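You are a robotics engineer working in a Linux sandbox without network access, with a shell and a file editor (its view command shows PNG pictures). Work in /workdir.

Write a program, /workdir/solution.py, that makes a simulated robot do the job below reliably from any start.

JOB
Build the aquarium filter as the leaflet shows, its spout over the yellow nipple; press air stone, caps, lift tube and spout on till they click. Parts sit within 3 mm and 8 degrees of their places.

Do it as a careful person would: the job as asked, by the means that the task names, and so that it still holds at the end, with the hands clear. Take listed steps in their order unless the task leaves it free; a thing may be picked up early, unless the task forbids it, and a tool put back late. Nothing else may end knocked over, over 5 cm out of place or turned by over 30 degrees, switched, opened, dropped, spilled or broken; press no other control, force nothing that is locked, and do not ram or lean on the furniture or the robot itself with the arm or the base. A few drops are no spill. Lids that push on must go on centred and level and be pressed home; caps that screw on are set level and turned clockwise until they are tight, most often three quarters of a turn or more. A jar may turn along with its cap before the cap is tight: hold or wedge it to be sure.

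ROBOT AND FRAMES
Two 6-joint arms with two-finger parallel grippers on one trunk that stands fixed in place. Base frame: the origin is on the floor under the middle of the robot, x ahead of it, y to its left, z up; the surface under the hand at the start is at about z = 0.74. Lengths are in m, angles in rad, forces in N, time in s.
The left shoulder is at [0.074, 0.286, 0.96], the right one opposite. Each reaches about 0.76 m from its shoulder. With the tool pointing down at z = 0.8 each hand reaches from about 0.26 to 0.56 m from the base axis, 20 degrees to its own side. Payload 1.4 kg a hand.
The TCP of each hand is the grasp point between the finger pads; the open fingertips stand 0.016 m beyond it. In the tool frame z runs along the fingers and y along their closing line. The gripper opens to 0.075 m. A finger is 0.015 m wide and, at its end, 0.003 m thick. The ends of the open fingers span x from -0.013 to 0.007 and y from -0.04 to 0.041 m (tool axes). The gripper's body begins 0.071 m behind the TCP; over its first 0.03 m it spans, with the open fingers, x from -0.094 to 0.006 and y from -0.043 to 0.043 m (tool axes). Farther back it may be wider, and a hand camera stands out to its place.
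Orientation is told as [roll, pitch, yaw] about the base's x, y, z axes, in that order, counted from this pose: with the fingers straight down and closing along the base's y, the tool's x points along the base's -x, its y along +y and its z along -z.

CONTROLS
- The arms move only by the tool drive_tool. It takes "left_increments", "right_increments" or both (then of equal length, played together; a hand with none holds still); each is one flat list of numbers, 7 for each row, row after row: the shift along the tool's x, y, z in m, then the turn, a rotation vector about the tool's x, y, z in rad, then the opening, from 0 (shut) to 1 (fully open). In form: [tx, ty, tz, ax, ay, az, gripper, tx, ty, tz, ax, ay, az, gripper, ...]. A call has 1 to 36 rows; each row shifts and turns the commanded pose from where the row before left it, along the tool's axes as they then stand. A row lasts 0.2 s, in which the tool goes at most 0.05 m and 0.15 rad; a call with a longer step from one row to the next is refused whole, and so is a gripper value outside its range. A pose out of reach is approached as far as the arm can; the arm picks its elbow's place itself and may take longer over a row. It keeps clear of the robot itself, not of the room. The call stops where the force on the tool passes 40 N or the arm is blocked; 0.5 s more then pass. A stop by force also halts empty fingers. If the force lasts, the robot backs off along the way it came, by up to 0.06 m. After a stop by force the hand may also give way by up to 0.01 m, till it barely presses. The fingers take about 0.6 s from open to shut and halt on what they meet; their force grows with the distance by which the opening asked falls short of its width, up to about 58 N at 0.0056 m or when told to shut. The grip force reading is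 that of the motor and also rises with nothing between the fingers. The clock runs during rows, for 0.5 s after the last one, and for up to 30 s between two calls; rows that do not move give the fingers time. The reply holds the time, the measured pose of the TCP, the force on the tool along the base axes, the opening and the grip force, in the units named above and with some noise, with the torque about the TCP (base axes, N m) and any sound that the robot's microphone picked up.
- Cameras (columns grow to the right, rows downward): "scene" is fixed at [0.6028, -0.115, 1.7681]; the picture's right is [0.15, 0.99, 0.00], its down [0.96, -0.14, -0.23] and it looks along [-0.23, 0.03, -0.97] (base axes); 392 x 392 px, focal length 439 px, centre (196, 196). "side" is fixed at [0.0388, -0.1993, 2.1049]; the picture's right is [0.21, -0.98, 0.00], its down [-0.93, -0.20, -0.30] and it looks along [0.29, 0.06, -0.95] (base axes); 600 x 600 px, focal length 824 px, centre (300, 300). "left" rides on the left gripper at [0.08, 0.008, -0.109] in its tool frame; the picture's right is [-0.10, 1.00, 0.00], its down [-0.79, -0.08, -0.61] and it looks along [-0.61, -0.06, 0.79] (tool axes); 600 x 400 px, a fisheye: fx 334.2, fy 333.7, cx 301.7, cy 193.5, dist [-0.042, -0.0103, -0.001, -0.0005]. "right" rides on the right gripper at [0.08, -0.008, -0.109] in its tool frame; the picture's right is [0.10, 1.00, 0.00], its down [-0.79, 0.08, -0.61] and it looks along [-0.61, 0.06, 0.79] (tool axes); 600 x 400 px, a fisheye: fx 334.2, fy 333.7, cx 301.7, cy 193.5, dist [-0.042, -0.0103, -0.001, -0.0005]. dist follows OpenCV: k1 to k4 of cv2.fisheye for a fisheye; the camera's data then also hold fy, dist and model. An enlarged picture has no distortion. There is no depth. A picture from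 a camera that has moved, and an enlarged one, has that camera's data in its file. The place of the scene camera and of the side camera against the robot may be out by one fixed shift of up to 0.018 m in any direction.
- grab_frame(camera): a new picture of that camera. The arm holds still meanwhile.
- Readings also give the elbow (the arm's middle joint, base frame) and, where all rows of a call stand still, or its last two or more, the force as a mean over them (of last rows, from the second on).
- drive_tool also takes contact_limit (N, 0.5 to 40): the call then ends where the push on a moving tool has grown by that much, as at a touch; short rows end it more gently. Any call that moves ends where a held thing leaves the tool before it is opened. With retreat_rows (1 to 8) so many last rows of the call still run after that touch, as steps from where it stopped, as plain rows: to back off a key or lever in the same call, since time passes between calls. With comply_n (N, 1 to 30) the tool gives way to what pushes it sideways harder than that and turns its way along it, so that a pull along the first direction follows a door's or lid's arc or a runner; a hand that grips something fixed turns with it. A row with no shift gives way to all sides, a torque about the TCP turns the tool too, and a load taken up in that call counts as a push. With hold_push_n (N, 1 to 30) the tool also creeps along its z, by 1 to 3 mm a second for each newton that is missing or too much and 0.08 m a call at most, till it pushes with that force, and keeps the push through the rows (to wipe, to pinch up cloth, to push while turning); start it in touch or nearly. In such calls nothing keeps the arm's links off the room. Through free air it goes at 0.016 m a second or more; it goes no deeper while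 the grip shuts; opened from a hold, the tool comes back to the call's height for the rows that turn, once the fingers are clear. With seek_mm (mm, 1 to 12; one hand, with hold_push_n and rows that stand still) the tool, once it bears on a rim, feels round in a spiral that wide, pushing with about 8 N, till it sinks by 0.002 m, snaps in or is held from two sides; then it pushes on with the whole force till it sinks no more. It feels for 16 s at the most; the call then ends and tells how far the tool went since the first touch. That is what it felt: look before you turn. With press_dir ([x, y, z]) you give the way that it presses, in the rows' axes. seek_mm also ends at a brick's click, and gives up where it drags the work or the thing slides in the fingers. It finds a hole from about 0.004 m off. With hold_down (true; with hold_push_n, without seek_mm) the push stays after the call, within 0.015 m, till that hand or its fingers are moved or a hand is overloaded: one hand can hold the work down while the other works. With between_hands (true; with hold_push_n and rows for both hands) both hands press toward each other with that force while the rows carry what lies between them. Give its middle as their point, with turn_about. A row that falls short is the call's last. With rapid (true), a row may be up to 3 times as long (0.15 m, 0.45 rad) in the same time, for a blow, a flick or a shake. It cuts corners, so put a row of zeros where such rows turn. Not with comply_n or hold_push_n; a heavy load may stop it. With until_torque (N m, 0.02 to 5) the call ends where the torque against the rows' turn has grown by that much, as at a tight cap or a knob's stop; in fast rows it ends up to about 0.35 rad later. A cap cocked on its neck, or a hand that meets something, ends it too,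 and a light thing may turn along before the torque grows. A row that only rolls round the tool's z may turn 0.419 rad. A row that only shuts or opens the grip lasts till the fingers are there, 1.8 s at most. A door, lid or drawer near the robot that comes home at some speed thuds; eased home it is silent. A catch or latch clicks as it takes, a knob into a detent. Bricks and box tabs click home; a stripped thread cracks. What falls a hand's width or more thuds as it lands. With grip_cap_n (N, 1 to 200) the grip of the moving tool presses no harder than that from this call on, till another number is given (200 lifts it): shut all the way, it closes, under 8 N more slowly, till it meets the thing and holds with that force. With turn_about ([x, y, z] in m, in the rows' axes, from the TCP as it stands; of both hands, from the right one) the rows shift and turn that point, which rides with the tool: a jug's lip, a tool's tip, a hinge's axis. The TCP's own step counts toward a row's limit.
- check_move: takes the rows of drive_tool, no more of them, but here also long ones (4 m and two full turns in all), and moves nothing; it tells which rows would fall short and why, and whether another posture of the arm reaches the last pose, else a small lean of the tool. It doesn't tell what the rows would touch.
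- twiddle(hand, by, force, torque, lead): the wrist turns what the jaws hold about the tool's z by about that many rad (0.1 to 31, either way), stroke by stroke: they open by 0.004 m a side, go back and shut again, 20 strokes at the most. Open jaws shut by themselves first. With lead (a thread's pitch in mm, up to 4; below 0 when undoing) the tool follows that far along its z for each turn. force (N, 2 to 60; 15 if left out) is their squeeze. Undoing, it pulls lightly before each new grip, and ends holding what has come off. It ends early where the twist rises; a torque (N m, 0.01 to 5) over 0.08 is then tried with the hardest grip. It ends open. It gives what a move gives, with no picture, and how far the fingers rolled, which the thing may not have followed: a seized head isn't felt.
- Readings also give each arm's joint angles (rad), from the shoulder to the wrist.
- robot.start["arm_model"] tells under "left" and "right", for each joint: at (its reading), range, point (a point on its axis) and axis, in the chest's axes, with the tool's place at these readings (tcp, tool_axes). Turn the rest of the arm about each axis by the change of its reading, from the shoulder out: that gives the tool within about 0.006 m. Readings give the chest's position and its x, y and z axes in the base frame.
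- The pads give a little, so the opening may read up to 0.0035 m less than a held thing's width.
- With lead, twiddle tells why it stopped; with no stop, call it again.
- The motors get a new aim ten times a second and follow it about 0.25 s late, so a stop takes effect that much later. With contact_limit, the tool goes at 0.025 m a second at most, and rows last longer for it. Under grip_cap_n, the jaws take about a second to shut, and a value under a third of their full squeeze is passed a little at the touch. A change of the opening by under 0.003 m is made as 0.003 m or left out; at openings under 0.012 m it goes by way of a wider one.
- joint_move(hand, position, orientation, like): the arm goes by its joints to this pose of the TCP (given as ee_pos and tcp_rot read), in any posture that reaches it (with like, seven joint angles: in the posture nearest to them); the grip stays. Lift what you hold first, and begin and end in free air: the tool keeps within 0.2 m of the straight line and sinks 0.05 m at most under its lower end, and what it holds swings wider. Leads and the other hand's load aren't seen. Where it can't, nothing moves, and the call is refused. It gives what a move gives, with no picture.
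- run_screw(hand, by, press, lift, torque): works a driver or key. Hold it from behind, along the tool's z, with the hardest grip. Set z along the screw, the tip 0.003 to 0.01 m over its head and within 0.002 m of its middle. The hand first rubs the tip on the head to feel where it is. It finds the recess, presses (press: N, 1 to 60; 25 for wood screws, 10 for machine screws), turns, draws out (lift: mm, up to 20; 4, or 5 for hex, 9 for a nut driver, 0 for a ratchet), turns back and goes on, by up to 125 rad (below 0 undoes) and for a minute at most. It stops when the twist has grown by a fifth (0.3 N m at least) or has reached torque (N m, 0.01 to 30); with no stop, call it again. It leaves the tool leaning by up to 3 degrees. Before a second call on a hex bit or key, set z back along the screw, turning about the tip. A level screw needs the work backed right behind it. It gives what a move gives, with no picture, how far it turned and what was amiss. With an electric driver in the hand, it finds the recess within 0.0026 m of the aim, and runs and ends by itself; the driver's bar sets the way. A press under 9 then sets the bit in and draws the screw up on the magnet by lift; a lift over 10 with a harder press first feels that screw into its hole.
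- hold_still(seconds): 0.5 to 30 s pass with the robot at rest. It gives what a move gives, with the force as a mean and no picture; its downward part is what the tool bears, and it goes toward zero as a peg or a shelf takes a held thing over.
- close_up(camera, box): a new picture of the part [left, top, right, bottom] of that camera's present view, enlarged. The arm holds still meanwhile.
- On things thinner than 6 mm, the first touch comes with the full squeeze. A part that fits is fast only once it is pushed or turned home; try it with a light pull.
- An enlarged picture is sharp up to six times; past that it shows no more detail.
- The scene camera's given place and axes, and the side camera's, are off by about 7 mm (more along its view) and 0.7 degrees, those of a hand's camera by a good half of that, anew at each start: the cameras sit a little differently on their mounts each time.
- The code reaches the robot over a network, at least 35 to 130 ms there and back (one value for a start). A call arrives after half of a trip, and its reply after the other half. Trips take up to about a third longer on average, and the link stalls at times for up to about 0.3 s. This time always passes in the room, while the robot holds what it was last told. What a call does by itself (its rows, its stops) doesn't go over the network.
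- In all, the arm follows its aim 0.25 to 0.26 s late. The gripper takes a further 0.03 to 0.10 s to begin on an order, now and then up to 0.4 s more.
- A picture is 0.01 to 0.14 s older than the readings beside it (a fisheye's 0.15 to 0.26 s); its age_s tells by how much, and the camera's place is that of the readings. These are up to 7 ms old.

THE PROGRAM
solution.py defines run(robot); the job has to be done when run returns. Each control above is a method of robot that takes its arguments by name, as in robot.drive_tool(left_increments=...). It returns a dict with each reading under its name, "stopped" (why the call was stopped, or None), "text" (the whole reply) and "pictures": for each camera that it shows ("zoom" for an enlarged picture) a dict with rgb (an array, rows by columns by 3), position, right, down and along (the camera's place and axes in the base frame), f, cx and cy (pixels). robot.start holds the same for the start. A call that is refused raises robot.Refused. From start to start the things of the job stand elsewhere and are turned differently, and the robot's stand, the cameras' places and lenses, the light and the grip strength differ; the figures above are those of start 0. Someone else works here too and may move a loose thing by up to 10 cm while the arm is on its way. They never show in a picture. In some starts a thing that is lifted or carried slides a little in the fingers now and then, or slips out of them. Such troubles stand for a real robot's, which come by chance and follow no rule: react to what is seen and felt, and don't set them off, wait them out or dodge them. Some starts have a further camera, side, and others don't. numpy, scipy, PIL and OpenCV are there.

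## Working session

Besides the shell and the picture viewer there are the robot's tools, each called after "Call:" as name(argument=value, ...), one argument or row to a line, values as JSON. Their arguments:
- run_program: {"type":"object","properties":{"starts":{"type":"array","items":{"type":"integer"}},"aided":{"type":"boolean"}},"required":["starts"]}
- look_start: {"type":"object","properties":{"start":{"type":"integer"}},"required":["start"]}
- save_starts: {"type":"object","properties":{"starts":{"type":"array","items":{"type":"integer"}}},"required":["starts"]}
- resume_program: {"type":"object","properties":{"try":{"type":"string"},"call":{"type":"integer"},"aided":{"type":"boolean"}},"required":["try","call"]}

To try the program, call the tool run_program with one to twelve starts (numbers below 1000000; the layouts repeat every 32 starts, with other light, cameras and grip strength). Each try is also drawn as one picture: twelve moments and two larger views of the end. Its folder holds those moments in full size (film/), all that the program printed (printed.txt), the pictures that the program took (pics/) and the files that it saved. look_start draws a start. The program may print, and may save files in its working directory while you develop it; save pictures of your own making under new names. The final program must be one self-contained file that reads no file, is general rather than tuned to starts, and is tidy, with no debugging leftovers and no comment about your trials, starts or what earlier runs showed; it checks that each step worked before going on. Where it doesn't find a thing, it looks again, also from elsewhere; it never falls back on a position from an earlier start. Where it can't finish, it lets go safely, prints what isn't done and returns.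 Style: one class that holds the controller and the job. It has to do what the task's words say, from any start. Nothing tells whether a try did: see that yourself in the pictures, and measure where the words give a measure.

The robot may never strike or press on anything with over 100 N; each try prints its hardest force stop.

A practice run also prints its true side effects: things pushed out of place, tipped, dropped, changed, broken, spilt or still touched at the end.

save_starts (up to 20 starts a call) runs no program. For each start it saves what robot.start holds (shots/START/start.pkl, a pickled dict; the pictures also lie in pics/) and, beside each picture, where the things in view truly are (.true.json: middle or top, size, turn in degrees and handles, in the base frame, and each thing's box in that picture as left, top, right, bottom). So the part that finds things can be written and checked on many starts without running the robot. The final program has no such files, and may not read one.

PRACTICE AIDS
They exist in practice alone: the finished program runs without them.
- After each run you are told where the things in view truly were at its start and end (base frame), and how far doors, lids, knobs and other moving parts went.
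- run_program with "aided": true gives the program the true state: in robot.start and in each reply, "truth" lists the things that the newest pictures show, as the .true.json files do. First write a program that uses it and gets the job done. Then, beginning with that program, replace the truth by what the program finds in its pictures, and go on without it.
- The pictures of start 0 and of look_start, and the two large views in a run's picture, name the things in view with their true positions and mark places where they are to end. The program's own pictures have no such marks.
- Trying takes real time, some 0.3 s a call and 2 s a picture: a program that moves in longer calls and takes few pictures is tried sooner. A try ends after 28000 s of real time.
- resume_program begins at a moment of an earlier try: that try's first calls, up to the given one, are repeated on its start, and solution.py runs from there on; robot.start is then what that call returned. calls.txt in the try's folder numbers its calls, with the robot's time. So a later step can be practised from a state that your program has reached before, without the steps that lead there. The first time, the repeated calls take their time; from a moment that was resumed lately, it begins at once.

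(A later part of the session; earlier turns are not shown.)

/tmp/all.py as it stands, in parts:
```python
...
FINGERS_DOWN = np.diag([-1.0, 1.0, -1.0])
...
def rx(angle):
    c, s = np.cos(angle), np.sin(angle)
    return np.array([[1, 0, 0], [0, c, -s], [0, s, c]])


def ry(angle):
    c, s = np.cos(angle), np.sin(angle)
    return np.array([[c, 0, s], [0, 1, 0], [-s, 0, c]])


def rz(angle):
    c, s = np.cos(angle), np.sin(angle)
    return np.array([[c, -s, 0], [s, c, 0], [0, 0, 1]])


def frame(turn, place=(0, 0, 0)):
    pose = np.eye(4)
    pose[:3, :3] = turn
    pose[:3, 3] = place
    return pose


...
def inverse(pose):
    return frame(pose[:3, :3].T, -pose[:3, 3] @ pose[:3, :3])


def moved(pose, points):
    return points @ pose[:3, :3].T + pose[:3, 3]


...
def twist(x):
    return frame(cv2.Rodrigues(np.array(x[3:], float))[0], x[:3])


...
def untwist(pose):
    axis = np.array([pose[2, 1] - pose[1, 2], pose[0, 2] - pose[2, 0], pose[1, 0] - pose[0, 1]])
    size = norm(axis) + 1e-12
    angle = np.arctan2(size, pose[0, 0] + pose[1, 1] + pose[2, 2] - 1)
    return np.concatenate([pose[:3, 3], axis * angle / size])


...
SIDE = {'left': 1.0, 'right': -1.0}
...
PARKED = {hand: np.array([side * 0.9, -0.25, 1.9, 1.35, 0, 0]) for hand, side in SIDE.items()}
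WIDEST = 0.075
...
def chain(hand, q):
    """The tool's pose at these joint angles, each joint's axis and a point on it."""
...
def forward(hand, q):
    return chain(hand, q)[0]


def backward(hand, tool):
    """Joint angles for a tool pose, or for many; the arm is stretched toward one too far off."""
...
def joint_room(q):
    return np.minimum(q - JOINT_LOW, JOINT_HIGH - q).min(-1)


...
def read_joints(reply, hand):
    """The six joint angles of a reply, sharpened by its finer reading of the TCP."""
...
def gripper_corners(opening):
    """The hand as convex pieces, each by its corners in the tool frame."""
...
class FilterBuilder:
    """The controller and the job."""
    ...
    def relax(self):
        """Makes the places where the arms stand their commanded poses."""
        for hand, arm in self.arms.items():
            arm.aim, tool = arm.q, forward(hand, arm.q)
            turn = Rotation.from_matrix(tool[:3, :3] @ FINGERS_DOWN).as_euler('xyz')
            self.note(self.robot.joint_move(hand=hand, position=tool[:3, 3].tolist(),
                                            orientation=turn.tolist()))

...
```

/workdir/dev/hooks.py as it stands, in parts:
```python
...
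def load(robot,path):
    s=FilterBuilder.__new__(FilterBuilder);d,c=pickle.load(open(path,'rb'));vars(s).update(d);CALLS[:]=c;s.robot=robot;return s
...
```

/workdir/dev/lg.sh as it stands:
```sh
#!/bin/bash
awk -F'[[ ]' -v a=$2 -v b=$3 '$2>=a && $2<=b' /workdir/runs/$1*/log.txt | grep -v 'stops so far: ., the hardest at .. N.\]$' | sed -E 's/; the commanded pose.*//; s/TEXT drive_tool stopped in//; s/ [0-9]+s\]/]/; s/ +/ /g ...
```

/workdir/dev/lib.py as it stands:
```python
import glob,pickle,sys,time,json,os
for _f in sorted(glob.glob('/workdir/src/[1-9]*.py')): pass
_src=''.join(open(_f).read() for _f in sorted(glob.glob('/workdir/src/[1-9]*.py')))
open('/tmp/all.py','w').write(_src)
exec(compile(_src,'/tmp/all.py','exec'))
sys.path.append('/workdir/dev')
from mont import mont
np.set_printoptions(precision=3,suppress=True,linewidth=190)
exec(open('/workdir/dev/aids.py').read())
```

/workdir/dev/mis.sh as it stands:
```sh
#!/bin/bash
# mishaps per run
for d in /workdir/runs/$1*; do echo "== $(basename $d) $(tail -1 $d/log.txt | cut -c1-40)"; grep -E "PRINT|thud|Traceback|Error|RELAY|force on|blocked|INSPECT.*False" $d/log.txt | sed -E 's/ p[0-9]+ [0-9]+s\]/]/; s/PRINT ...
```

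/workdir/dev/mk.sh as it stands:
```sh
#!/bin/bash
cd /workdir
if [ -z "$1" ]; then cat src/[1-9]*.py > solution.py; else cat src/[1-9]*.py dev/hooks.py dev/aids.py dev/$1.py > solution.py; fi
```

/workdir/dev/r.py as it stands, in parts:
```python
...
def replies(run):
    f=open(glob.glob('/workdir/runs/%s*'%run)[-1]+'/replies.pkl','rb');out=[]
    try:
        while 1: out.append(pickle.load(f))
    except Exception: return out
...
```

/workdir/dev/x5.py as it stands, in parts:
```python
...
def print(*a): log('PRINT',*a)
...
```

```bash
cd /workdir && ls runs; dev/mis.sh 020; cat dev/r.py dev/drift.py dev/v.py dev/replay.py
```

```text
003_start21
003_start29
003_start3
004_start0
005_start0
005_start21
006_start11
006_start16
006_start23
006_start27
007_start0
008_start0
009_start0
010_start0
011_start0
011_start21
012_start0
013_start0
014_start0
015_start0
016_start0
017_start34
017_start36
017_start38
017_start39
017_start42
017_start46
017_start47
017_start52
017_start56
017_start58
017_start59
017_start61
019_start64
019_start65
020_start66
020_start67
020_start68
020_start69
020_start70
020_start71
020_start72
020_start73
== 020_start66 [1209 p497 2666s] END
[89] unseated air stone [198] the ring is not on the base. [417] the black sponge is not seen in the hand. [424] the black sponge is not where it was. [526] stopped in row 1 (left hand): the force on the tool passed its limit at 62 N (the re [528] the left arm stopped in row 1 (left hand): the force on the tool passed its limit at [536] the blue sponge is not where it was. [731] unseated lift tube [747] relay spout [763] the right hand does not get to its place. [790] relay spout [817] the right hand does not get to its place. [844] relay spout [873] the right hand does not get to its place. [900] relay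 spout [928] the right hand does not get to its place. [955] relay spout [983] the right hand does not get to its place. [1010] relay spout [1039] the right hand does not get to its place. [1066] relay spout [1094] the right hand does not get to its place. [1121] relay spout [1150] the right hand does not get to its place. [1177] relay spout [1206] the right hand does not get to its place. [1209] Not done: spout 
== 020_start67 [807 p310 2377s] END
[95] unseated air stone [210] the ring is not on the base. +[627] the cap is not where it was. [727] unseated lift tube [747] relay spout [807] The filter is built. 
== 020_start68 [829 p318 2201s] END
[58] relay spout [75] relay air stone [87] the air stone is not seen in the hand. [119] relay air stone [139] the air stone is not where it was. [447] the black sponge is not where it was. [635] the cap does not go on. [704] unseated cap [762] unseated lift tube [811] unseated spout [829] The filter is built. 
== 020_start69 [858 p548 1464s] END
[134] the base is not where it was. +++++[488] the black sponge is not where it was. [599] the black sponge is not on the base. [631] the black sponge is not where it was. +++++++[858] Not done: black sponge, blue sponge, blue sponge, cap, cap, lift tube, spout 
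== 020_start70 [607 p387 964s] END
[67] relay spout [116] unseated air stone [281] the lid is not where it was. ++++++++[607] Not done: lid, black sponge, black sponge, blue sponge, blue sponge, cap, cap, lift  
== 020_start71 [998 p462 2873s] END
[86] unseated air stone [404] the blue sponge is not on the base. ++++[704] unseated blue sponge [823] the cap is not seen in the hand. ++[984] the cap does not go on. [985] there is no place for the cap. +++++++++++++[998] Not done: cap, lift tube, spout 
== 020_start72 [880 p514 1934s] END
[309] the black sponge is not on the base. ++++++++[880] Not done: black sponge, black sponge, blue sponge, blue sponge, cap, cap, lift tube, 
== 020_start73 [644 p347 901s] END
[249] the left hand does not get to its place. ++++++++[644] Not done: lid, lid, black sponge, black sponge, blue sponge, blue sponge, cap, cap,  
exec(open('/workdir/dev/lib.py').read())
def replies(run):
    f=open(glob.glob('/workdir/runs/%s*'%run)[-1]+'/replies.pkl','rb');out=[]
    try:
        while 1: out.append(pickle.load(f))
    except Exception: return out
if __name__=='__main__':
    h=sys.argv[2];R=replies(sys.argv[1])
    for rng in sys.argv[3:]:
        a,b=map(int,rng.split('-'))
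        for n,name,k,r in R:
            if a<=n<=b and 'time' in r:
                rows=np.reshape(k.get(h+'_increments',[]),(-1,7))
                print(n,name[:5],len(rows),'t%.0f'%r['time'],read_joints(r,h),np.array(r[h+'_ee_pos']),'F',r[h+'_contact_force'],'w %.1f/%.1f'%(r[h+'_gripper_width']*1e3,rows[-1,6]*75 if len(rows) else 0),'g',r[h+'_finger_force'],(r['stopped'] or '')[:60])
__name__='x'
exec(open('/workdir/dev/r.py').read())
R=replies(sys.argv[1]);h=sys.argv[2];a,b=map(int,sys.argv[3:5]);aim=None
for n,name,k,r in R:
    if 'time' not in r: continue
    q=read_joints(r,h)
    if name=='joint_move' and k['hand']==h:
        aim=frame(Rotation.from_euler('xyz',k['orientation']).as_matrix()@FINGERS_DOWN,k['position'])
    elif h+'_increments' in k:
        room=9
        for row in np.reshape(k[h+'_increments'],(-1,7)): aim=aim@twist(row[:6]);room=min(room,joint_room(backward(h,aim)))
    else: continue
    if a<=n<=b: print(n,name[:5],((backward(h,aim)-q)*1e3).round(),(q*1e3).round(),'room %.3f'%room,(r['stopped'] or '')[:40], [l for l in r['text'].split('\n') if not l.startswith(('left','right','time','chest','stop'))])
import sys,cv2,glob,numpy as np
run=glob.glob('/workdir/runs/%s*'%sys.argv[1])[-1];ims=[]
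H=int(sys.argv[2])
for n in sys.argv[3:]:
    f=glob.glob('%s/[vm]%03d*.jpg'%(run,int(n)))[0];im=cv2.imread(f);im=cv2.resize(im,(im.shape[1]*H//im.shape[0],H),interpolation=cv2.INTER_AREA);cv2.putText(im,n,(4,18),0,.6,(255,0,255),2);ims.append(im)
rows=[[]]
for im in ims:
    if sum(i.shape[1] for i in rows[-1])+im.shape[1]>1500: rows.append([])
    rows[-1].append(im)
W=max(sum(i.shape[1] for i in r) for r in rows)
cv2.imwrite('/workdir/pics/v.jpg',np.vstack([np.pad(np.hstack(r),((0,0),(0,W-sum(i.shape[1] for i in r)),(0,0))) for r in rows]))
__name__='x'
exec(open('/workdir/dev/r.py').read())
class Done(BaseException): pass
class Replay:
    class Refused(Exception): pass
    def __init__(s,run,first,last=1e9):
        s.dir=glob.glob('/workdir/runs/%s*'%run)[-1];s.R=replies(run);s.i=first;s.last=last
        files=sorted([f for f in glob.glob(s.dir+'/pics/*.png') if '/000_' not in f],key=lambda f:int(os.path.basename(f).split('_')[0]))
        s.files=dict(zip([n for n,_,_,r in s.R if r['pictures']],files))
    def __getattr__(s,name):
        def f(**k):
            if s.i>=s.last: raise Done
            n,nm,kk,r=s.R[s.i];s.i+=1;assert nm==name,(n,nm,name)
            return {**r,'pictures':{c:{**p,'rgb':cv2.imread(s.files[n])[...,::-1]} for c,p in r['pictures'].items()}}
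        return f
def restore(run,tag,last=1e9):
    B=FilterBuilder.__new__(FilterBuilder);d,c=pickle.load(open(glob.glob('/workdir/runs/%s*'%run)[-1]+'/ck_%s.pkl'%tag,'rb'));vars(B).update(d);B.robot=Replay(run,c[0],last);return B
```

```bash
cd /workdir && grep -h "out of reach" runs/*/log.txt | sed -E 's/^\[[0-9]+ p[0-9]+ [0-9]+s\]//' | cut -c1-420 | sort | uniq -c | sort -rn | head -20
```

```text
      7     TEXT drive_tool None ["left hand out of reach, approached as far as the arm can: row 2 (row 2: the arm would meet the robot's body; short by 0.003 m and 0.0 rad)"]
      1     TEXT drive_tool None ["right hand out of reach, approached as far as the arm can: row 1 (row 1: the arm can't take that pose from this posture; short by 0.0 m and 0.052 rad)", 'stops so far: 1, the hardest at 62 N']
      1     TEXT drive_tool None ["left hand out of reach, approached as far as the arm can: row 1 (row 1: the arm would meet the robot's body; short by 0.004 m and 0.017 rad)"]
```

```bash
cd /workdir && rm -rf runs/00* runs/01[0-6]_*; python3 dev/drift.py 020_start66 right 615 640; dev/lg.sh 020_start66 612 630
```

```text
615 drive [ 1. -2.  7. -9. -2.  1.] [ 663.  712. 1154.  710. -119. -222.] room 0.733  []
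617 drive [  0. -15.  14. -14.  -7.  -1.] [ 663.  710. 1166.  698. -121. -222.] room 0.770  []
618 drive [ 0. -1.  5. -9. -1. -1.] [ 663.  712. 1189.  677. -121. -222.] room 0.785  []
619 drive [ 1. 15.  5. -6.  1. -0.] [ 662.  713. 1211.  650. -122. -223.] room 0.807  []
622 drive [ 1. 24. -7. 23. 12. -9.] [ 668.  835. 1021.  819. -108. -227.] room 0.613  []
623 drive [-4. 21. 13.  5. 13. -3.] [ 664.  841. 1044.  794. -110. -234.] room 0.629  []
624 drive [-4. 20.  2. 27. 10. -6.] [ 663.  842. 1053.  788. -110. -239.] room 0.646  []
625 drive [-5. 21.  3. 29. 14. -6.] [ 664.  841. 1053.  785. -113. -239.] room 0.655  []
626 drive [   1.   59. -160.  128.    5.   -5.] [ 657.  744. 1070.  820. -128. -244.] room 0.510  []
628 drive [ 57. -19. -98. 112.  62.  70.] [-960. -236. 2008. 1246.  -56.  -65.] room 0.178  []
[613 p250] look right [0.2 0.3 0.7] *blue:0.61/69%/7
[614 p251] look right [-0.3 0.1 -0.4] *blue:0.45/58%/4
[615 p251] settle tol 1.5 miss 0.8 in 1
[616 p252] look right [-0.1 0.3 -0.3] *blue:0.45/61%/2
[617 p252] settle tol 1.0 miss 0.8 in 1
[619 p252] lower blue sponge [ 0.7 -59.4 143.2] -> [ -0.1 -59.7 130.6] tilt [-0.3 -0.2] over 29.6 True
[620 p253] look right [ 0.1 -0.3 0.3] *blue:0.43/58%/71
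[621 p254] look right [0.1 0.5 0.2] *blue:0.44/64%/45
[624 p254] lower blue sponge [ 3.9 -52.4 127.9] -> [ 2.2 -55.2 102.3] tilt [-1.2 -1.1] over 1.3 True
[627 p255] look right [ 0.2 -0.6 -0.2] base:0.44/39%/1 +lid:0.36/33%/161 +blac:0.45/61%/2
[627 p255] INSPECT blue sponge -1 [ -0.4 -60.5 100.9] True
[627 p255] CHECKPOINT cap1
[627 p255] PLAN cap 1 [383.6 6.1 0.2] cost 1.7 left seat tilts [18. 18.] fall 0.0 w 26.4 0.2s
[630 p256] look left [-0.3 -0.4 -0.4] base:0.56/36%/48
```

```bash
cd /workdir && cat > /tmp/a.py <<'E'
__name__='x'
exec(open('/workdir/dev/r.py').read())
R=replies('020_start66')
for n,name,k,r in R:
    if n in (624,625,626):
        print(n,name,np.reshape(k['right_increments'],(-1,7))*1e3);print(r['text'])
E
python3 /tmp/a.py; grep -n "can't take" runs/020_start66/log.txt | cut -c1-200
```

```text
624 drive_tool [[ -5.463   1.632  -3.819  -3.704 -14.542  -8.032 689.333]
 [  6.927  -0.665   2.459  -2.13   21.436   2.74  689.333]
 [  1.888  -0.127   0.647  -0.429   6.913   0.109 689.333]
 [  0.      0.      0.      0.      0.      0.    689.333]]
time: 971.0
left_ee_pos: [0.1806, 0.4513, 1.0121]
left_tcp_rot: [0.002, -0.136, 0.895]
left_contact_force: [-1.0, -0.2, -0.2]
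left_ft_torque: [0.02, 0.01, -0.02]
left_gripper_width: 0.0739
left_finger_force: 0.0
left_joint angles: [-0.895, -0.246, 0.0, 1.897, 1.354, 1.573, 0.0]
left_elbow: [0.032, 0.265, 1.2161]
right_ee_pos: [0.4778, 0.0365, 0.8801]
right_tcp_rot: [-0.011, -0.471, 0.932]
right_contact_force: [0.7, 2.5, 2.5]
right_ft_torque: [-0.06, -0.08, 0.0]
right_gripper_width: 0.0519
right_finger_force: 2.3
right_joint angles: [0.663, 0.841, 0.0, 1.052, 0.787, 1.461, -0.239]
right_elbow: [0.2309, -0.1659, 1.136]
right joints allow a turn about the tool's z of: [2.269, -1.745]
chest position: [0.0001, 0.0, 0.9599]
chest axes: [[1.0, 0.0, 0.0], [0.0, 1.0, 0.0], [0.0, 0.0, 1.0]]
stops so far: 1, the hardest at 62 N
625 drive_tool [[  0.      0.      0.      0.      0.      0.    986.667]
 [  0.      0.      0.      0.      0.      0.    986.667]
 [  0.      0.      0.      0.      0.      0.    986.667]
 [  0.      0.      0.      0.      0.      0.    986.667]]
time: 972.4
left_ee_pos: [0.1806, 0.4513, 1.0121]
left_tcp_rot: [0.002, -0.136, 0.895]
left_contact_force: [-0.6, 0.2, -0.4]
left_mean force: [-0.04, -0.04, -0.05]
left_ft_torque: [0.01, 0.07, -0.01]
left_gripper_width: 0.0739
left_finger_force: 0.0
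left_joint angles: [-0.895, -0.246, 0.0, 1.897, 1.354, 1.573, 0.0]
left_elbow: [0.032, 0.265, 1.2161]
right_ee_pos: [0.4778, 0.0377, 0.8809]
right_tcp_rot: [-0.009, -0.475, 0.932]
right_contact_force: [1.8, 1.2, 0.7]
right_mean force: [1.91, 1.62, 0.43]
right_ft_torque: [-0.01, 0.03, -0.03]
right_gripper_width: 0.0737
right_finger_force: 0.1
right_joint angles: [0.665, 0.841, 0.0, 1.052, 0.785, 1.457, -0.239]
right_elbow: [0.2309, -0.1659, 1.136]
right hand out of reach, approached as far as the arm can: row 1 (row 1: the arm can't take that pose from this posture; short by 0.0 m and 0.052 rad)
right joints allow a turn about the tool's z of: [2.269, -1.745]
chest position: [0.0001, 0.0, 0.9599]
chest axes: [[1.0, 0.0, 0.0], [0.0, 1.0, 0.0], [0.0, 0.0, 1.0]]
stops so far: 1, the hardest at 62 N
626 drive_tool [[ -9.685   0.445 -11.124   0.492 -27.577  -2.805 986.667]
 [-11.277  -0.379 -15.936   0.868 -27.687  -4.686 986.667]
 [-10.119   0.781 -16.382  -6.209 -20.346  -3.365 986.667]
 [ -3.809  -0.293  -9.814   0.114   0.372   0.183 986.667]
 [ -1.864  -0.138  -4.923   0.059   0.196   0.099 986.667]
 [  0.      0.      0.      0.      0.      0.    986.667]]
time: 974.3
left_ee_pos: [0.1806, 0.4513, 1.0121]
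left_tcp_rot: [0.002, -0.136, 0.895]
left_contact_force: [0.2, 0.0, -0.2]
left_ft_torque: [0.0, 0.02, 0.0]
left_gripper_width: 0.0739
left_finger_force: 0.1
left_joint angles: [-0.895, -0.246, 0.0, 1.897, 1.354, 1.573, 0.0]
left_elbow: [0.032, 0.265, 1.2161]
right_ee_pos: [0.4736, 0.0322, 0.9226]
right_tcp_rot: [-0.011, -0.522, 0.937]
right_contact_force: [0.0, 0.6, -2.2]
right_ft_torque: [-0.03, -0.06, -0.07]
right_gripper_width: 0.0737
right_finger_force: 0.0
right_joint angles: [0.656, 0.744, 0.0, 1.07, 0.82, 1.443, -0.244]
right_elbow: [0.217, -0.179, 1.1541]
right joints allow a turn about the tool's z of: [2.269, -1.745]
chest position: [0.0001, 0.0, 0.9599]
chest axes: [[1.0, 0.0, 0.0], [0.0, 1.0, 0.0], [0.0, 0.0, 1.0]]
stops so far: 1, the hardest at 62 N
347:[625 p254 1754s]    TEXT drive_tool None ["right hand out of reach, approached as far as the arm can: row 1 (row 1: the arm can't take that pose from this posture; short by 0.0 m and 0.052 rad)", 
```

```bash
cd /workdir && cat > /tmp/a.py <<'E'
__name__='x'
exec(open('/workdir/dev/r.py').read())
for run in sorted(glob.glob('/workdir/runs/020*'))[:6]:
  R=replies(os.path.basename(run))
  for h in SIDE:
    aim=None;out=[]
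    for n,name,k,r in R:
        if 'time' not in r: continue
        q=read_joints(r,h)
        if name=='joint_move' and k['hand']==h:
            aim=frame(Rotation.from_euler('xyz',k['orientation']).as_matrix()@FINGERS_DOWN,k['position']);out.append('|')
        elif h+'_increments' in k:
            for row in np.reshape(k[h+'_increments'],(-1,7)): aim=aim@twist(row[:6])
            if abs(q-PARKED[h]).max()<0.15: out.append('%d:%d'%(n,abs(backward(h,aim)-q).max()*1e3))
    print(run[-2:],h,' '.join(out))
E
python3 /tmp/a.py
```

```text
66 left | 3:9 43:10 138:12 201:10 240:18 | 387:9 | | | | | | 539:10 578:17 597:12 | 748:11
66 right | 4:14 58:18 90:7 167:13 255:7 | | 427:11 | | | 494:14 495:9 | | 593:7 | 628:111 659:111 696:112 732:108 766:111 820:110 876:118 931:108 986:117 1042:117 1097:119 1153:119 1209:116
67 left | 3:7 46:14 96:7 213:12 255:15 274:13 354:12 406:8 | | 483:11 | | 553:14 | | 625:9 728:13 767:8 806:8
67 right | 4:13 61:13 175:18 270:18 312:18 369:13 373:17 438:12 | | | 517:9 | | | 592:7 630:9 693:10 748:8 807:12
68 left | 3:9 43:14 197:8 257:13 322:9 382:8 | 445:11 | | 547:8 | 618:11 700:11 780:14 829:15
68 right | 4:11 58:13 95:11 142:9 223:6 224:5 289:16 351:18 413:17 | 450:7 | 509:7 | | 644:11 720:19 763:17 812:15
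69 left | 3:9 46:10 99:9 100:7 399:13 454:9 491:6 | 552:11 | |
69 right | 4:12 61:11 137:10 171:11 205:11 239:10 274:11 308:11 367:13 426:14 486:11 | | | 602:8 634:13 666:16 698:15 730:19 762:19 794:17 826:16 858:20
70 left | 3:11 52:15 117:8 224:14
70 right | 4:14 67:9 84:9 134:7 284:13 324:14 365:9 406:15 446:12 486:11 526:13 567:19 607:17
71 left | 3:10 41:11 133:12 197:8 265:8 | | 330:10 | | 407:10 444:12 467:15 504:12 527:15 564:15 587:8 624:10 647:10 684:15 723:8 | | 799:9 824:11 880:5 936:13
71 right | 4:8 56:9 87:8 163:8 225:10 292:11 | | | 363:8 | 459:11 519:19 579:16 639:15 699:15 | | 766:10 833:8 889:9 945:15
```

```bash
cd /workdir && cat > dev/x6.py <<'E'
def run(robot):
    B=FilterBuilder(robot);B.relax();rng=np.random.default_rng(1);out=[]
    hand='left';now=forward(hand,B.arms[hand].aim)
    n=0
    while n<500:
        y,z,tilt,yaw,lean=rng.uniform(-0.1,0.5),rng.uniform(0.75,1.0),rng.uniform(-0.5,1.3),rng.uniform(-2.2,1.5),rng.normal(0,0.25)
        turn=rz(yaw)@ry(-tilt)@rx(lean)@FINGERS_DOWN
        poses=[frame(turn,(x,y,z)) for x in np.arange(0.46,0.12,-0.01)]
        poses=[p for p in poses if joint_room(backward(hand,p))>0.03]
        if len(poses)<8 or np.ptp([p[0,3] for p in poses])>len(poses)*0.01: continue
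        n+=1
        rows=[[*untwist(inverse(a)@b),1.0] for a,b in zip([now]+poses,poses)]
        try: r=robot.check_move(left_increments=np.ravel(rows).tolist());t=r['text']
        except robot.Refused as e: t='REFUSED %s'%e
        out.append((poses,t))
        if n<4: print(t[:600])
    pickle.dump(out,open('probe.pkl','wb'))
E
dev/mk.sh x6
```

```text
(no output)
```

Call:
run_program(
  starts=[0],
  aided=true,
)

```text
start 0: the program ran to its end; ended at 55 s after 502 calls; force stops 0; side effects: none; picture: runs/021_start0/film.png
truly, at the start (base frame, m): green media cup middle [0.549, 0.071, 0.758], turned -92.0 degrees; ceramic filter ring middle [0.341, 0.164, 0.752], turned 55.0 degrees; green cup lid middle [0.599, 0.232, 0.747], turned -97.0 degrees; coarse black sponge middle [0.383, -0.101, 0.757], turned -92.0 degrees; fine blue sponge middle [0.465, 0.075, 0.752], turned -55.0 degrees; green media cup middle [0.36, -0.417, 0.758], turned -64.0 degrees; ceramic filter ring middle [0.593, -0.179, 0.752], turned -88.0 degrees; green cup lid middle [0.27, 0.076, 0.747], turned -74.0 degrees; coarse black sponge middle [0.315, -0.214, 0.757], turned 158.0 degrees; fine blue sponge middle [0.333, -0.306, 0.752], turned -83.0 degrees; black end cap middle [0.36, 0.028, 0.748], turned -26.0 degrees; black end cap middle [0.584, -0.241, 0.748], turned -56.0 degrees; blue air stone middle [0.405, -0.324, 0.747], turned 0.0 degrees; clear lift tube middle [0.49, -0.309, 0.755], turned -75.0 degrees; green outlet spout middle [0.575, -0.345, 0.755], turned 158.0 degrees; weighted filter base middle [0.48, -0.11, 0.81], turned -90.0 degrees
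truly, at the end (base frame, m): green media cup middle [0.549, 0.071, 0.758], turned -92.0 degrees; ceramic filter ring middle [0.341, 0.164, 0.752], turned 55.0 degrees; green cup lid middle [0.599, 0.232, 0.747], turned -97.0 degrees; coarse black sponge middle [0.383, -0.101, 0.757], turned -92.0 degrees; fine blue sponge middle [0.465, 0.075, 0.752], turned -55.0 degrees; green media cup middle [0.36, -0.417, 0.758], turned -64.0 degrees; ceramic filter ring middle [0.593, -0.179, 0.752], turned -88.0 degrees; green cup lid middle [0.27, 0.076, 0.747], turned -74.0 degrees; coarse black sponge middle [0.315, -0.214, 0.757], turned 158.0 degrees; fine blue sponge middle [0.333, -0.306, 0.752], turned -83.0 degrees; black end cap middle [0.36, 0.028, 0.748], turned -26.0 degrees; black end cap middle [0.584, -0.241, 0.748], turned -56.0 degrees; blue air stone middle [0.405, -0.324, 0.747], turned 0.0 degrees; clear lift tube middle [0.49, -0.309, 0.755], turned -75.0 degrees; green outlet spout middle [0.575, -0.345, 0.755], turned 158.0 degrees; weighted filter base middle [0.48, -0.11, 0.81], turned -90.0 degrees
every row is in reach
left hand would fall short: row 26, 27, 28, 29, 30, 31, 32, 33, 34 (row 26: the arm would meet the robot's body; short by 0.011 m and 0.0 rad; no clear posture reaches the last pose from here)
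left hand would fall short: row 25, 26, 27, 28, 29, 30, 31, 32, 33, 34 (row 25: the arm would meet the robot's body; short by 0.005 m and 0.0 rad; no clear posture reaches the last pose from here)
```

```bash
cd /workdir && cp runs/021_start0/probe.pkl dev/ && cat > /tmp/a.py <<'E'
__name__='x'
exec(open('/workdir/dev/r.py').read())
import re
D=pickle.load(open('dev/probe.pkl','rb'));C=np.vstack(gripper_corners(WIDEST));rows=[]
for poses,t in D:
    m=re.search(r"\(row (\d+): the arm would meet the robot's body; short by ([\d.]+)",t)
    if m and int(m[1])>1:
        p=poses[int(m[1])-1].copy();p[0,3]+=float(m[2]);c=moved(p,C);i=c[:,0].argmin();q=backward('left',p);J=chain('left',q)[2]
        rows.append((*c[i],1,*J[3],*J[4]))
    elif 'every' in t:
        p=poses[-1];c=moved(p,C);i=c[:,0].argmin();q=backward('left',p);J=chain('left',q)[2];rows.append((*c[i],0,*J[3],*J[4]))
rows=np.array(rows);print(len(rows))
hit=rows[rows[:,3]>0]
for lo in np.arange(-0.2,0.6,0.05):
    s=hit[(hit[:,1]>=lo)&(hit[:,1]<lo+.05)];s=s[np.argsort(s[:,2])]
    print('%.2f'%lo,' '.join('%.0f@%.0f'%(a[0]*1e3,a[2]*100) for a in s[::max(1,len(s)//14)]))
E
python3 /tmp/a.py
```

```text
493
-0.20 
-0.15 156@84 159@87 95@95 158@95 154@95 148@96
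-0.10 164@81 166@82 169@82 162@82 166@83 167@84 163@85 165@87 154@89 90@91 156@92 154@93 58@93 163@97
-0.05 166@80 167@82 165@82 165@85 167@87 37@87 116@88 75@89 134@89 130@89 148@89 125@89 129@90 73@92 135@93 133@94 43@95 159@95 148@97 151@98 133@98
-0.00 135@78 167@80 168@84 156@84 165@86 152@88 159@88 125@89 161@91 96@91 128@92 144@95 29@97 65@99 68@102 147@102
0.05 164@78 165@78 165@81 164@84 164@85 151@85 162@85 145@89 140@89 104@89 122@90 144@90 139@92 143@92 155@92 120@93 123@95 131@95 132@96 43@98 125@98 96@100
0.10 165@81 165@83 160@86 96@88 162@88 104@88 -7@88 158@90 163@91 113@92 130@95 72@96 71@97 147@98 68@100
0.15 157@76 166@79 165@80 164@80 165@80 166@84 166@85 161@88 54@88 105@89 34@90 147@90 110@92 131@94 127@94 109@94 102@95 70@96 83@96 44@97 117@97 161@98 68@99 94@100 16@102 85@108
0.20 160@77 150@82 165@84 166@85 92@87 38@90 139@92 96@93 124@94 103@95 85@97 98@97 87@98 98@98 151@98 99@99 77@103 66@105
0.25 161@78 165@83 158@86 109@87 161@90 118@94 118@95 143@99 98@100 90@102 105@104 113@105 80@106 48@109
0.30 168@81 163@84 167@85 104@89 98@89 89@90 73@91 121@94 136@95 101@96 150@99 34@99 92@100 148@100 77@101 99@104 87@106 116@108
0.35 160@78 161@79 163@80 162@85 163@85 130@87 167@87 115@87 153@87 160@91 150@91 132@93 103@94 127@95 106@95 84@97 99@97 102@99 92@99 23@100 93@100 126@101 81@102 97@103 115@105 92@108
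0.40 159@79 139@81 163@82 129@83 164@85 65@87 163@88 89@90 90@90 123@91 125@92 143@95 158@95 50@96 78@97 101@99 134@102 73@106
0.45 102@79 111@82 54@83 164@84 91@87 138@89 83@90 75@92 132@93 149@93 149@99
0.50 125@82 73@86 124@100
0.55 
```

```bash
cd /workdir && cat > /tmp/a.py <<'E'
__name__='x'
exec(open('/workdir/dev/r.py').read())
import re
D=pickle.load(open('dev/probe.pkl','rb'));C=np.vstack(gripper_corners(WIDEST));hit=[];free=[]
for poses,t in D:
    m=re.search(r"\(row (\d+): the arm would meet the robot's body; short by ([\d.]+)",t)
    if m and int(m[1])>1:
        p=poses[int(m[1])-1].copy();p[0,3]+=float(m[2]);hit.append(p);free+=poses[:int(m[1])-1]
    elif 'every' in t: free+=poses
def d(p,X,Z):
    c=moved(p,C);return np.maximum(c[:,0]-X,c[:,2]-Z).min()
for Z in np.arange(0.86,0.94,0.01):
    h=np.array([d(p,.168,Z) for p in hit]);f=np.array([d(p,.168,Z) for p in free])
    print('%.2f'%Z,'hits unexplained',(h>0.002).sum(),'of',len(h),'free but inside',(f<-0.005).sum())
for p in hit:
    if d(p,.168,.89)>0.002:
        q=backward('left',p);J=chain('left',q)[2];c=moved(p,C);print((p[:3,3]*1e3).round(),(c[c[:,0].argmin()]*1e3).round(),(J[2]*1e3).round(),(J[3]*1e3).round(),q.round(1),round(d(p,.168,.89)*1e3))
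E
python3 /tmp/a.py | head -50
```

```text
0.86 hits unexplained 85 of 306 free but inside 192
0.87 hits unexplained 71 of 306 free but inside 335
0.88 hits unexplained 56 of 306 free but inside 524
0.89 hits unexplained 48 of 306 free but inside 698
0.90 hits unexplained 41 of 306 free but inside 906
0.91 hits unexplained 38 of 306 free but inside 1101
0.92 hits unexplained 33 of 306 free but inside 1237
0.93 hits unexplained 28 of 306 free but inside 1469
[221. 352. 885.] [112. 307. 992.] [  10.  275. 1213.] [ 221.  382. 1126.] [ 0.5 -0.3  2.5  0.9  0.1 -0.2] 17
[166. 404. 932.] [ 23. 384. 998.] [-149.  279. 1089.] [  98.  304. 1135.] [ 0.1 -1.1  2.7  1.  -0.4  0.7] 4
[211. 258. 979.] [  67.  323. 1002.] [-112.  251. 1133.] [ 123.  318. 1193.] [ 0.3 -0.9  2.4  1.1  0.6  0.6] 66
[241. 372. 979.] [  91.  325. 1007.] [-108.  259. 1141.] [ 133.  318. 1190.] [ 0.2 -0.8  2.4  0.8 -0.2 -0.1] 76
[218. 230. 889.] [101. 309. 964.] [ -47.  325. 1190.] [ 191.  269. 1128.] [-0.2 -0.5  2.6  0.8  0.3  0.4] 14
[137. 246. 951.] [  51.  316. 1066.] [   1.  409. 1181.] [ 121.  187. 1186.] [-1.1 -0.6  2.4  1.4 -0.2  0.1] 36
[208. 276. 799.] [110. 281. 924.] [  96.  290. 1223.] [ 258.  245. 1036.] [-0.3  0.1  2.6  0.5 -0.1  0.1] 14
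[182. 154. 979.] [  80.  294. 1085.] [-135.  412. 1059.] [  72.  293. 1142.] [-0.5 -1.2  2.7  0.7  0.5  0.5] 59
[240. 441. 929.] [106. 359. 955.] [ -71.  238. 1166.] [ 155.  345. 1134.] [ 0.4 -0.7  2.6  0.5 -0.3 -0. ] 50
[136. 266. 959.] [  48.  296. 1088.] [ -46.  316. 1192.] [ 204.  278. 1193.] [-0.1 -0.5  2.3  1.4  0.1 -0.2] 50
[221. 338. 858.] [123. 313. 981.] [  57.  300. 1223.] [ 274.  312. 1094.] [ 0.1 -0.1  2.4  0.8 -0.2 -0.2] 36
[152. 350. 926.] [  74.  312. 1060.] [  12.  256. 1210.] [ 194.  422. 1155.] [ 0.7 -0.3  2.4  1.3  0.1 -0.1] 16
[182. 448. 993.] [  77.  329. 1007.] [ -66.  161. 1123.] [  96.  340. 1195.] [ 0.8 -0.9  2.4  0.8 -0.1 -0.1] 86
[159. 276. 921.] [  73.  238. 1049.] [  -4.  318. 1209.] [ 233.  252. 1153.] [-0.3 -0.3  2.4  1.3 -0.1 -0.3] 9
[162. 453. 945.] [101. 435. 994.] [ -58.  231. 1173.] [ 160.  359. 1165.] [ 0.5 -0.6  2.5  1.2 -0.2  2. ] 37
[192. 413. 971.] [  67.  334. 1031.] [ -75.  232. 1161.] [ 147.  344. 1200.] [ 0.5 -0.7  2.4  1.  -0.3 -0.1] 56
[222. 374. 989.] [ 102.  238. 1080.] [ -91.  371. 1147.] [ 137.  264. 1165.] [-0.4 -0.8  2.5  1.1 -1.2 -1.2] 51
[211. 152. 957.] [ 71. 223. 984.] [ -33.  423. 1159.] [ 119.  222. 1171.] [-0.9 -0.7  2.5  0.7 -0.2 -0.2] 48
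[141. 429. 921.] [ 84. 397. 967.] [ -61.  204. 1158.] [ 137.  361. 1153.] [ 0.7 -0.7  2.6  1.  -0.5 -0.8] 10
[212. 126. 969.] [ 85. 222. 969.] [ -88.  407. 1129.] [ 116.  259. 1146.] [-0.6 -0.9  2.6  0.5  0.3 -0.1] 66
[288. 312. 977.] [ 116.  303. 1085.] [-141.  335. 1099.] [ 105.  292. 1134.] [-0.2 -1.   2.7  0.4 -0.4 -0.2] 56
[199. 297. 896.] [ 90. 412. 904.] [ -35.  220. 1181.] [ 151.  377. 1115.] [ 0.7 -0.6  2.7  1.2  0.8  1.7] 3
[161. 183. 935.] [ 89. 227. 968.] [-142.  309. 1102.] [ 108.  298. 1130.] [-0.  -1.   2.7  1.   0.9  1.1] 24
[194. 155. 988.] [110. 286. 956.] [-132.  336. 1113.] [ 112.  290. 1154.] [-0.2 -1.   2.6  0.7  0.9  0.5] 59
[288. 289. 986.] [ 124.  252. 1099.] [-138.  330. 1106.] [ 108.  293. 1150.] [-0.2 -1.   2.6  0.5 -0.1 -0. ] 72
[169. 334. 922.] [ 99. 363. 973.] [  47.  279. 1220.] [ 165.  476. 1114.] [ 1.  -0.2  2.4  1.3  0.4 -0.4] 8
[146. 370. 944.] [  73.  450. 1061.] [ -19.  260. 1201.] [ 205.  374. 1182.] [ 0.5 -0.4  2.3  1.4  0.1  1.3] 30
[185. 260. 912.] [119. 244. 974.] [ -55.  342. 1182.] [ 181.  256. 1158.] [-0.4 -0.6  2.5  1.3 -0.3 -1.8] 4
[282. 295. 918.] [125. 296. 945.] [ -84.  279. 1165.] [ 163.  315. 1129.] [ 0.1 -0.7  2.6  0.5  0.3  0.1] 45
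[244. 408. 938.] [102. 356. 987.] [ -72.  280. 1175.] [ 176.  318. 1148.] [ 0.2 -0.6  2.5  0.7 -0.5  0.1] 64
[147. 241. 945.] [  98.  272. 1000.] [ -44.  302. 1193.] [ 207.  298. 1173.] [-0.  -0.5  2.4  1.5  0.6  1.5] 27
[190. 392. 955.] [  77.  243. 1033.] [-107.  382. 1126.] [ 120.  271. 1128.] [-0.5 -0.9  2.7  1.3 -1.2 -1.6] 11
[271. 215. 982.] [115. 249. 981.] [-119.  337. 1129.] [ 126.  286. 1163.] [-0.2 -0.9  2.6  0.6  0.2 -0. ] 82
[252. 180. 935.] [103. 234. 953.] [ -36.  402. 1170.] [ 136.  219. 1142.] [-0.8 -0.7  2.6  0.6 -0.4 -0.1] 50
[206. 173. 941.] [ 99. 279. 993.] [ -59.  353. 1177.] [ 171.  251. 1167.] [-0.4 -0.6  2.5  0.8  0.4  0.3] 43
[164. 319. 973.] [  99.  306. 1036.] [ -57.  367. 1174.] [ 161.  243. 1202.] [-0.5 -0.6  2.3  1.5 -0.2  0.9] 63
[203. 339. 940.] [  79.  276. 1019.] [ -63.  306. 1182.] [ 189.  294. 1179.] [-0.  -0.6  2.4  1.1 -0.4 -0.5] 43
[231. 221. 958.] [  87.  316. 1064.] [-161.  283. 1066.] [  84.  302. 1125.] [ 0.1 -1.2  2.7  0.7  0.7  0.6] 37
[255. 194. 986.] [ 98. 222. 984.] [-106.  392. 1120.] [ 110.  272. 1167.] [-0.5 -0.9  2.5  0.6 -0.1 -0.2] 86
[198. 121. 951.] [  66.  237. 1051.] [ -60.  479. 1079.] [  80.  270. 1103.] [-1.  -1.1  2.8  0.3 -0.1  0.1] 27
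[266. 214. 900.] [110. 230. 925.] [ -72.  365. 1165.] [ 149.  256. 1111.] [-0.5 -0.7  2.7  0.4 -0.1 -0.2] 30
[140. 215. 939.] [  16.  156. 1021.] [  -2.  389. 1190.] [ 142.  183. 1183.] [-1.  -0.5  2.4  1.4 -0.4 -1.5] 27
```

```bash
cd /workdir && dev/lg.sh 020_start70 270 325
```

```text
[274 p104] lower lid [ -1.4 60.9 131.9] -> [-0. 60.1 62.8] tilt [-0. -0.2] over 10.8 True
[277 p105] look right [ 0.5 -0.4 -0.2] base:0.77/55%/1 +lid:0.48/72%/0
[277 p105] INSPECT lid 1 [ 0.3 60. 51.2] True
[277 p105] CHECKPOINT lid-1
[277 p105] PLAN lid -1 [ 770. -336.4 0.4] cost 3.0 right seat tilts [54. 54.] fall 0.016 w 56.0 1.4s
[279 p106] look right [-1.4 0.3 -0.6] 
[280 p106] settle tol 3.0 miss 2.7 in 1
[281 p107] look right [0.8 0.3 0.5] lid:0.28/100%/318
[281 p107] PRINT Trying again: the lid is not where it was.
[283 p107] STOCK () {'thorough': 0}
[317 p140] STOCK done; missing [] base[537. -50. 1.] blue sponge[ 443. -354. -0.] black sponge[ 583. -222. -0.] black sponge[422. 148. 0.] cap[ 362. -282. 0.] blue sponge[623. 163. 0.] spout
[317 p140] PLAN lid -1 [ 770. -336.4 -0.1] cost 3.1 right seat tilts [53.9 54. ] fall 0.016 w 56.0 1.0s
[319 p141] look right [-1.2 -0.6 -1.1] 
[320 p141] settle tol 3.0 miss 1.1 in 1
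[321 p142] look right [0.8 0.4 0.9] lid:0.24/100%/371
[321 p142] PRINT Trying again: the lid is not where it was.
[323 p142] STOCK () {'thorough': 0}
```

```bash
cd /workdir && python3 dev/v.py 020_start70 400 106 107; ls runs/020_start70/m*
```

```text
runs/020_start70/m026_scene.jpg
runs/020_start70/m033_side.jpg
runs/020_start70/m133_scene.jpg
runs/020_start70/m140_side.jpg
runs/020_start70/m168_scene.jpg
runs/020_start70/m175_side.jpg
runs/020_start70/m203_scene.jpg
runs/020_start70/m210_side.jpg
runs/020_start70/m238_scene.jpg
runs/020_start70/m245_side.jpg
runs/020_start70/m273_scene.jpg
runs/020_start70/m280_side.jpg
runs/020_start70/m308_scene.jpg
runs/020_start70/m315_side.jpg
runs/020_start70/m343_scene.jpg
runs/020_start70/m350_side.jpg
runs/020_start70/m378_scene.jpg
runs/020_start70/m385_side.jpg
```

View /workdir/pics/v.jpg

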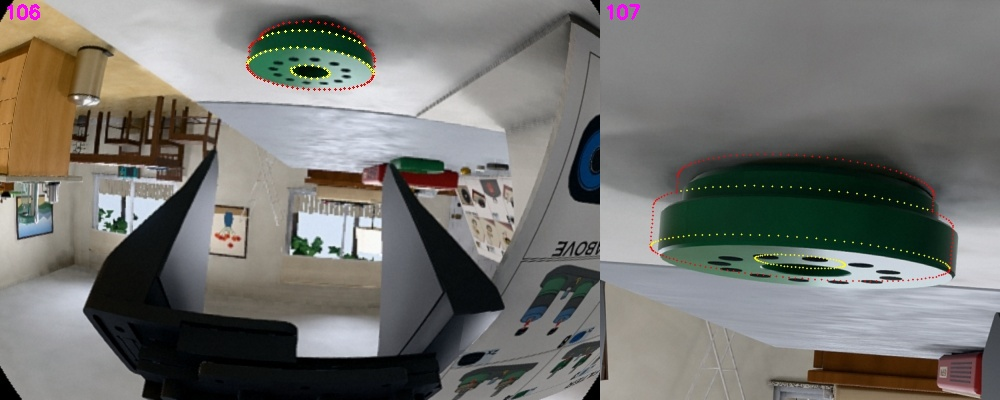

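```bash
cd /workdir && dev/lg.sh 020_start69 120 172; dev/lg.sh 020_start69 336 345
```

```text
[120 p57] lower cup [ -1.2 60.1 140.8] -> [ -0.8 60.6 129. ] tilt [ 0.3 -0.1] over 107.0 True
[121 p58] look right [ 0.2 -0.1 -0. ] blue:0.94/84%/1 *cup:0.79/76%/3
[127 p58] lower cup [ -0.6 60.5 128.9] -> [-0.2 59.9 21.2] tilt [ 0.2 -0.2] over -0.8 True
[130 p59] look right [-0.5 0.3 0.1] base:0.74/33%/1 ring:0.40/65%/3
[130 p59] INSPECT cup 1 [ 0.1 60. 21.9] True
[130 p59] CHECKPOINT cup-1
[130 p59] PLAN cup -1 [ 543. -156.2 0.3] cost 1.0 right seat tilts [54. 54.] fall 0.0 w 56.0 3.1s
[132 p60] look right [ 1. -1.3 1.4] base:0.73/63%/14 +cup:0.44/35%/1 ring:0.45/62%/1
[133 p60] settle tol 3.0 miss 1.4 in 1
[134 p61] look right [-0.9 0.3 -0.8] base:0.33/22%/11 spou:0.92/47%/2 blue:0.97/64%/3 blac:0.65/51%/0 cup:0.57/100%/4
[134 p61] PRINT Trying again: the base is not where it was.
[136 p61] STOCK () {'thorough': 0}
[164 p88] STOCK done; missing [] base[476. 44. 1.] spout[600. 105. 16.] blue sponge[558. 371. 0.] black sponge[588. 230. 0.] cup[ 543. -156. 0.] cap[ 313. -132. 0.] lid[306. -34. 0.] lid[ 31
[164 p88] PLAN cup -1 [ 542.8 -156.2 0.3] cost 1.0 right seat tilts [54. 54.] fall 0.0 w 56.0 3.4s
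[166 p89] look right [ 0. 0.1 -0.2] base:0.77/64%/17 +cup:0.41/40%/2 ring:0.44/59%/0
[167 p89] settle tol 3.0 miss 0.6 in 1
[168 p90] look right [0.1 0.1 0.1] base:0.29/22%/11 spou:0.92/45%/1 blue:0.97/54%/4 blac:0.80/51%/22 cup:0.57/100%/3
[168 p90] PRINT Trying again: the base is not where it was.
[170 p90] STOCK () {'thorough': 0}
[337 p234] look right [-0.5 -0.6 -0.7] base:0.77/63%/11 ring:0.45/60%/1
[338 p234] settle tol 3.0 miss 1.5 in 1
[339 p235] look right [0.3 0.7 0.7] spou:0.93/48%/1 blue:0.97/60%/3 blac:0.60/51%/1 cup:0.57/100%/4
[340 p235] settle tol 2.0 miss 0.4 in 1
[343 p235] settle tol 1.0 miss 1.0 in 3
[344 p235] grasp cup right w 54.7
```

```bash
cd /workdir && dev/lg.sh 020_start71 380 408; dev/lg.sh 020_start71 440 468
```

```text
[382 p130] settle tol 1.0 miss 1.1 in 3
[386 p130] lean 3 [ -1.5 61.2 128.4] F [ 2. -0.8 1.1] clicks 0
[387 p130] row 2 (left hand): the held thing left the tool
[389 p130] lean 7 [ -3.2 61. 127.1] F [-0.5 0.8 0.5] clicks 0
[390 p130] lean 0 [ -3.8 61.3 125.8] F [-1.4 -0.4 0.8] clicks 0
[390 p130] lower blue sponge [ -0.2 61.3 142.9] -> [ -3.8 61.3 125.8] tilt [ 0.9 -0.9] over 24.8 True
[391 p131] look left [0.2 0.3 0.1] *blue:0.14/59%/20
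[392 p132] look left [-0.1 -0. -0. ] base:0.53/20%/16 *blue:0.10/65%/4 +lid:0.33/45%/22 +blac:0.49/70%/2
[395 p132] lean 3 [ 3.7 57.5 123.7] F [-1.2 -0.1 5. ] clicks 0
[396 p132] lean 7 [ 3.5 57.3 124.5] F [ 2.7 -2. 8.4] clicks 0
[397 p132] lean 0 [ 3.9 57.1 125.4] F [ 4.9 -2. 0.4] clicks 0
[397 p132] lower blue sponge [ 2.4 58. 128.8] -> [ 3.9 57.1 125.4] tilt [-17.2 7.1] over 24.4 False
[400 p133] look left [-0.4 -0.2 0.6] base:0.51/49%/5 +blue:0.37/100%/3042 +lid:0.33/32%/91 +lid:0.54/44%/1308 +blac:0.40/62%/3
[402 p134] look left [ 0.2 0.4 -0.1] base:0.49/67%/1 +blac:0.04/38%/2 +blue:0.15/91%/574 +lid:0.35/33%/8
[404 p135] look left [-0.4 0.2 -0.1] base:0.48/55%/5 +blue:0.16/92%/571 +lid:0.39/32%/1 +lid:0.38/33%/8
[404 p135] PRINT Trying again: the blue sponge is not on the base.
[406 p135] STOCK () {'thorough': 0}
[459 p171] STOCK done; missing ['blue sponge'] base[532. 44. 1.] blue sponge[639. -22. 0.] cap[ 348. -177. 0.] spout[654. 78. 16.] lift tube[645. 282. 18.] cap[505. 428. 0.]
[460 p172] look left [ 0.3 -0.2 0.1] 
[462 p173] look left [-0.4 0.2 0.3] base:0.50/55%/3 +lid:0.36/32%/3 +lid:0.44/33%/4 +blue:0.18/92%/588
[464 p174] look left [ 0.7 0.1 -0.1] base:0.49/67%/1 +blac:0.04/38%/0 +lid:0.35/33%/7 +blue:0.15/91%/625
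[464 p174] PRINT Trying again: the blue sponge is not on the base.
[466 p174] STOCK () {'thorough': 0}
```

```bash
cd /workdir && python3 dev/v.py 020_start71 330 129 130 131 132 133 134 135
```

```text
(no output)
```

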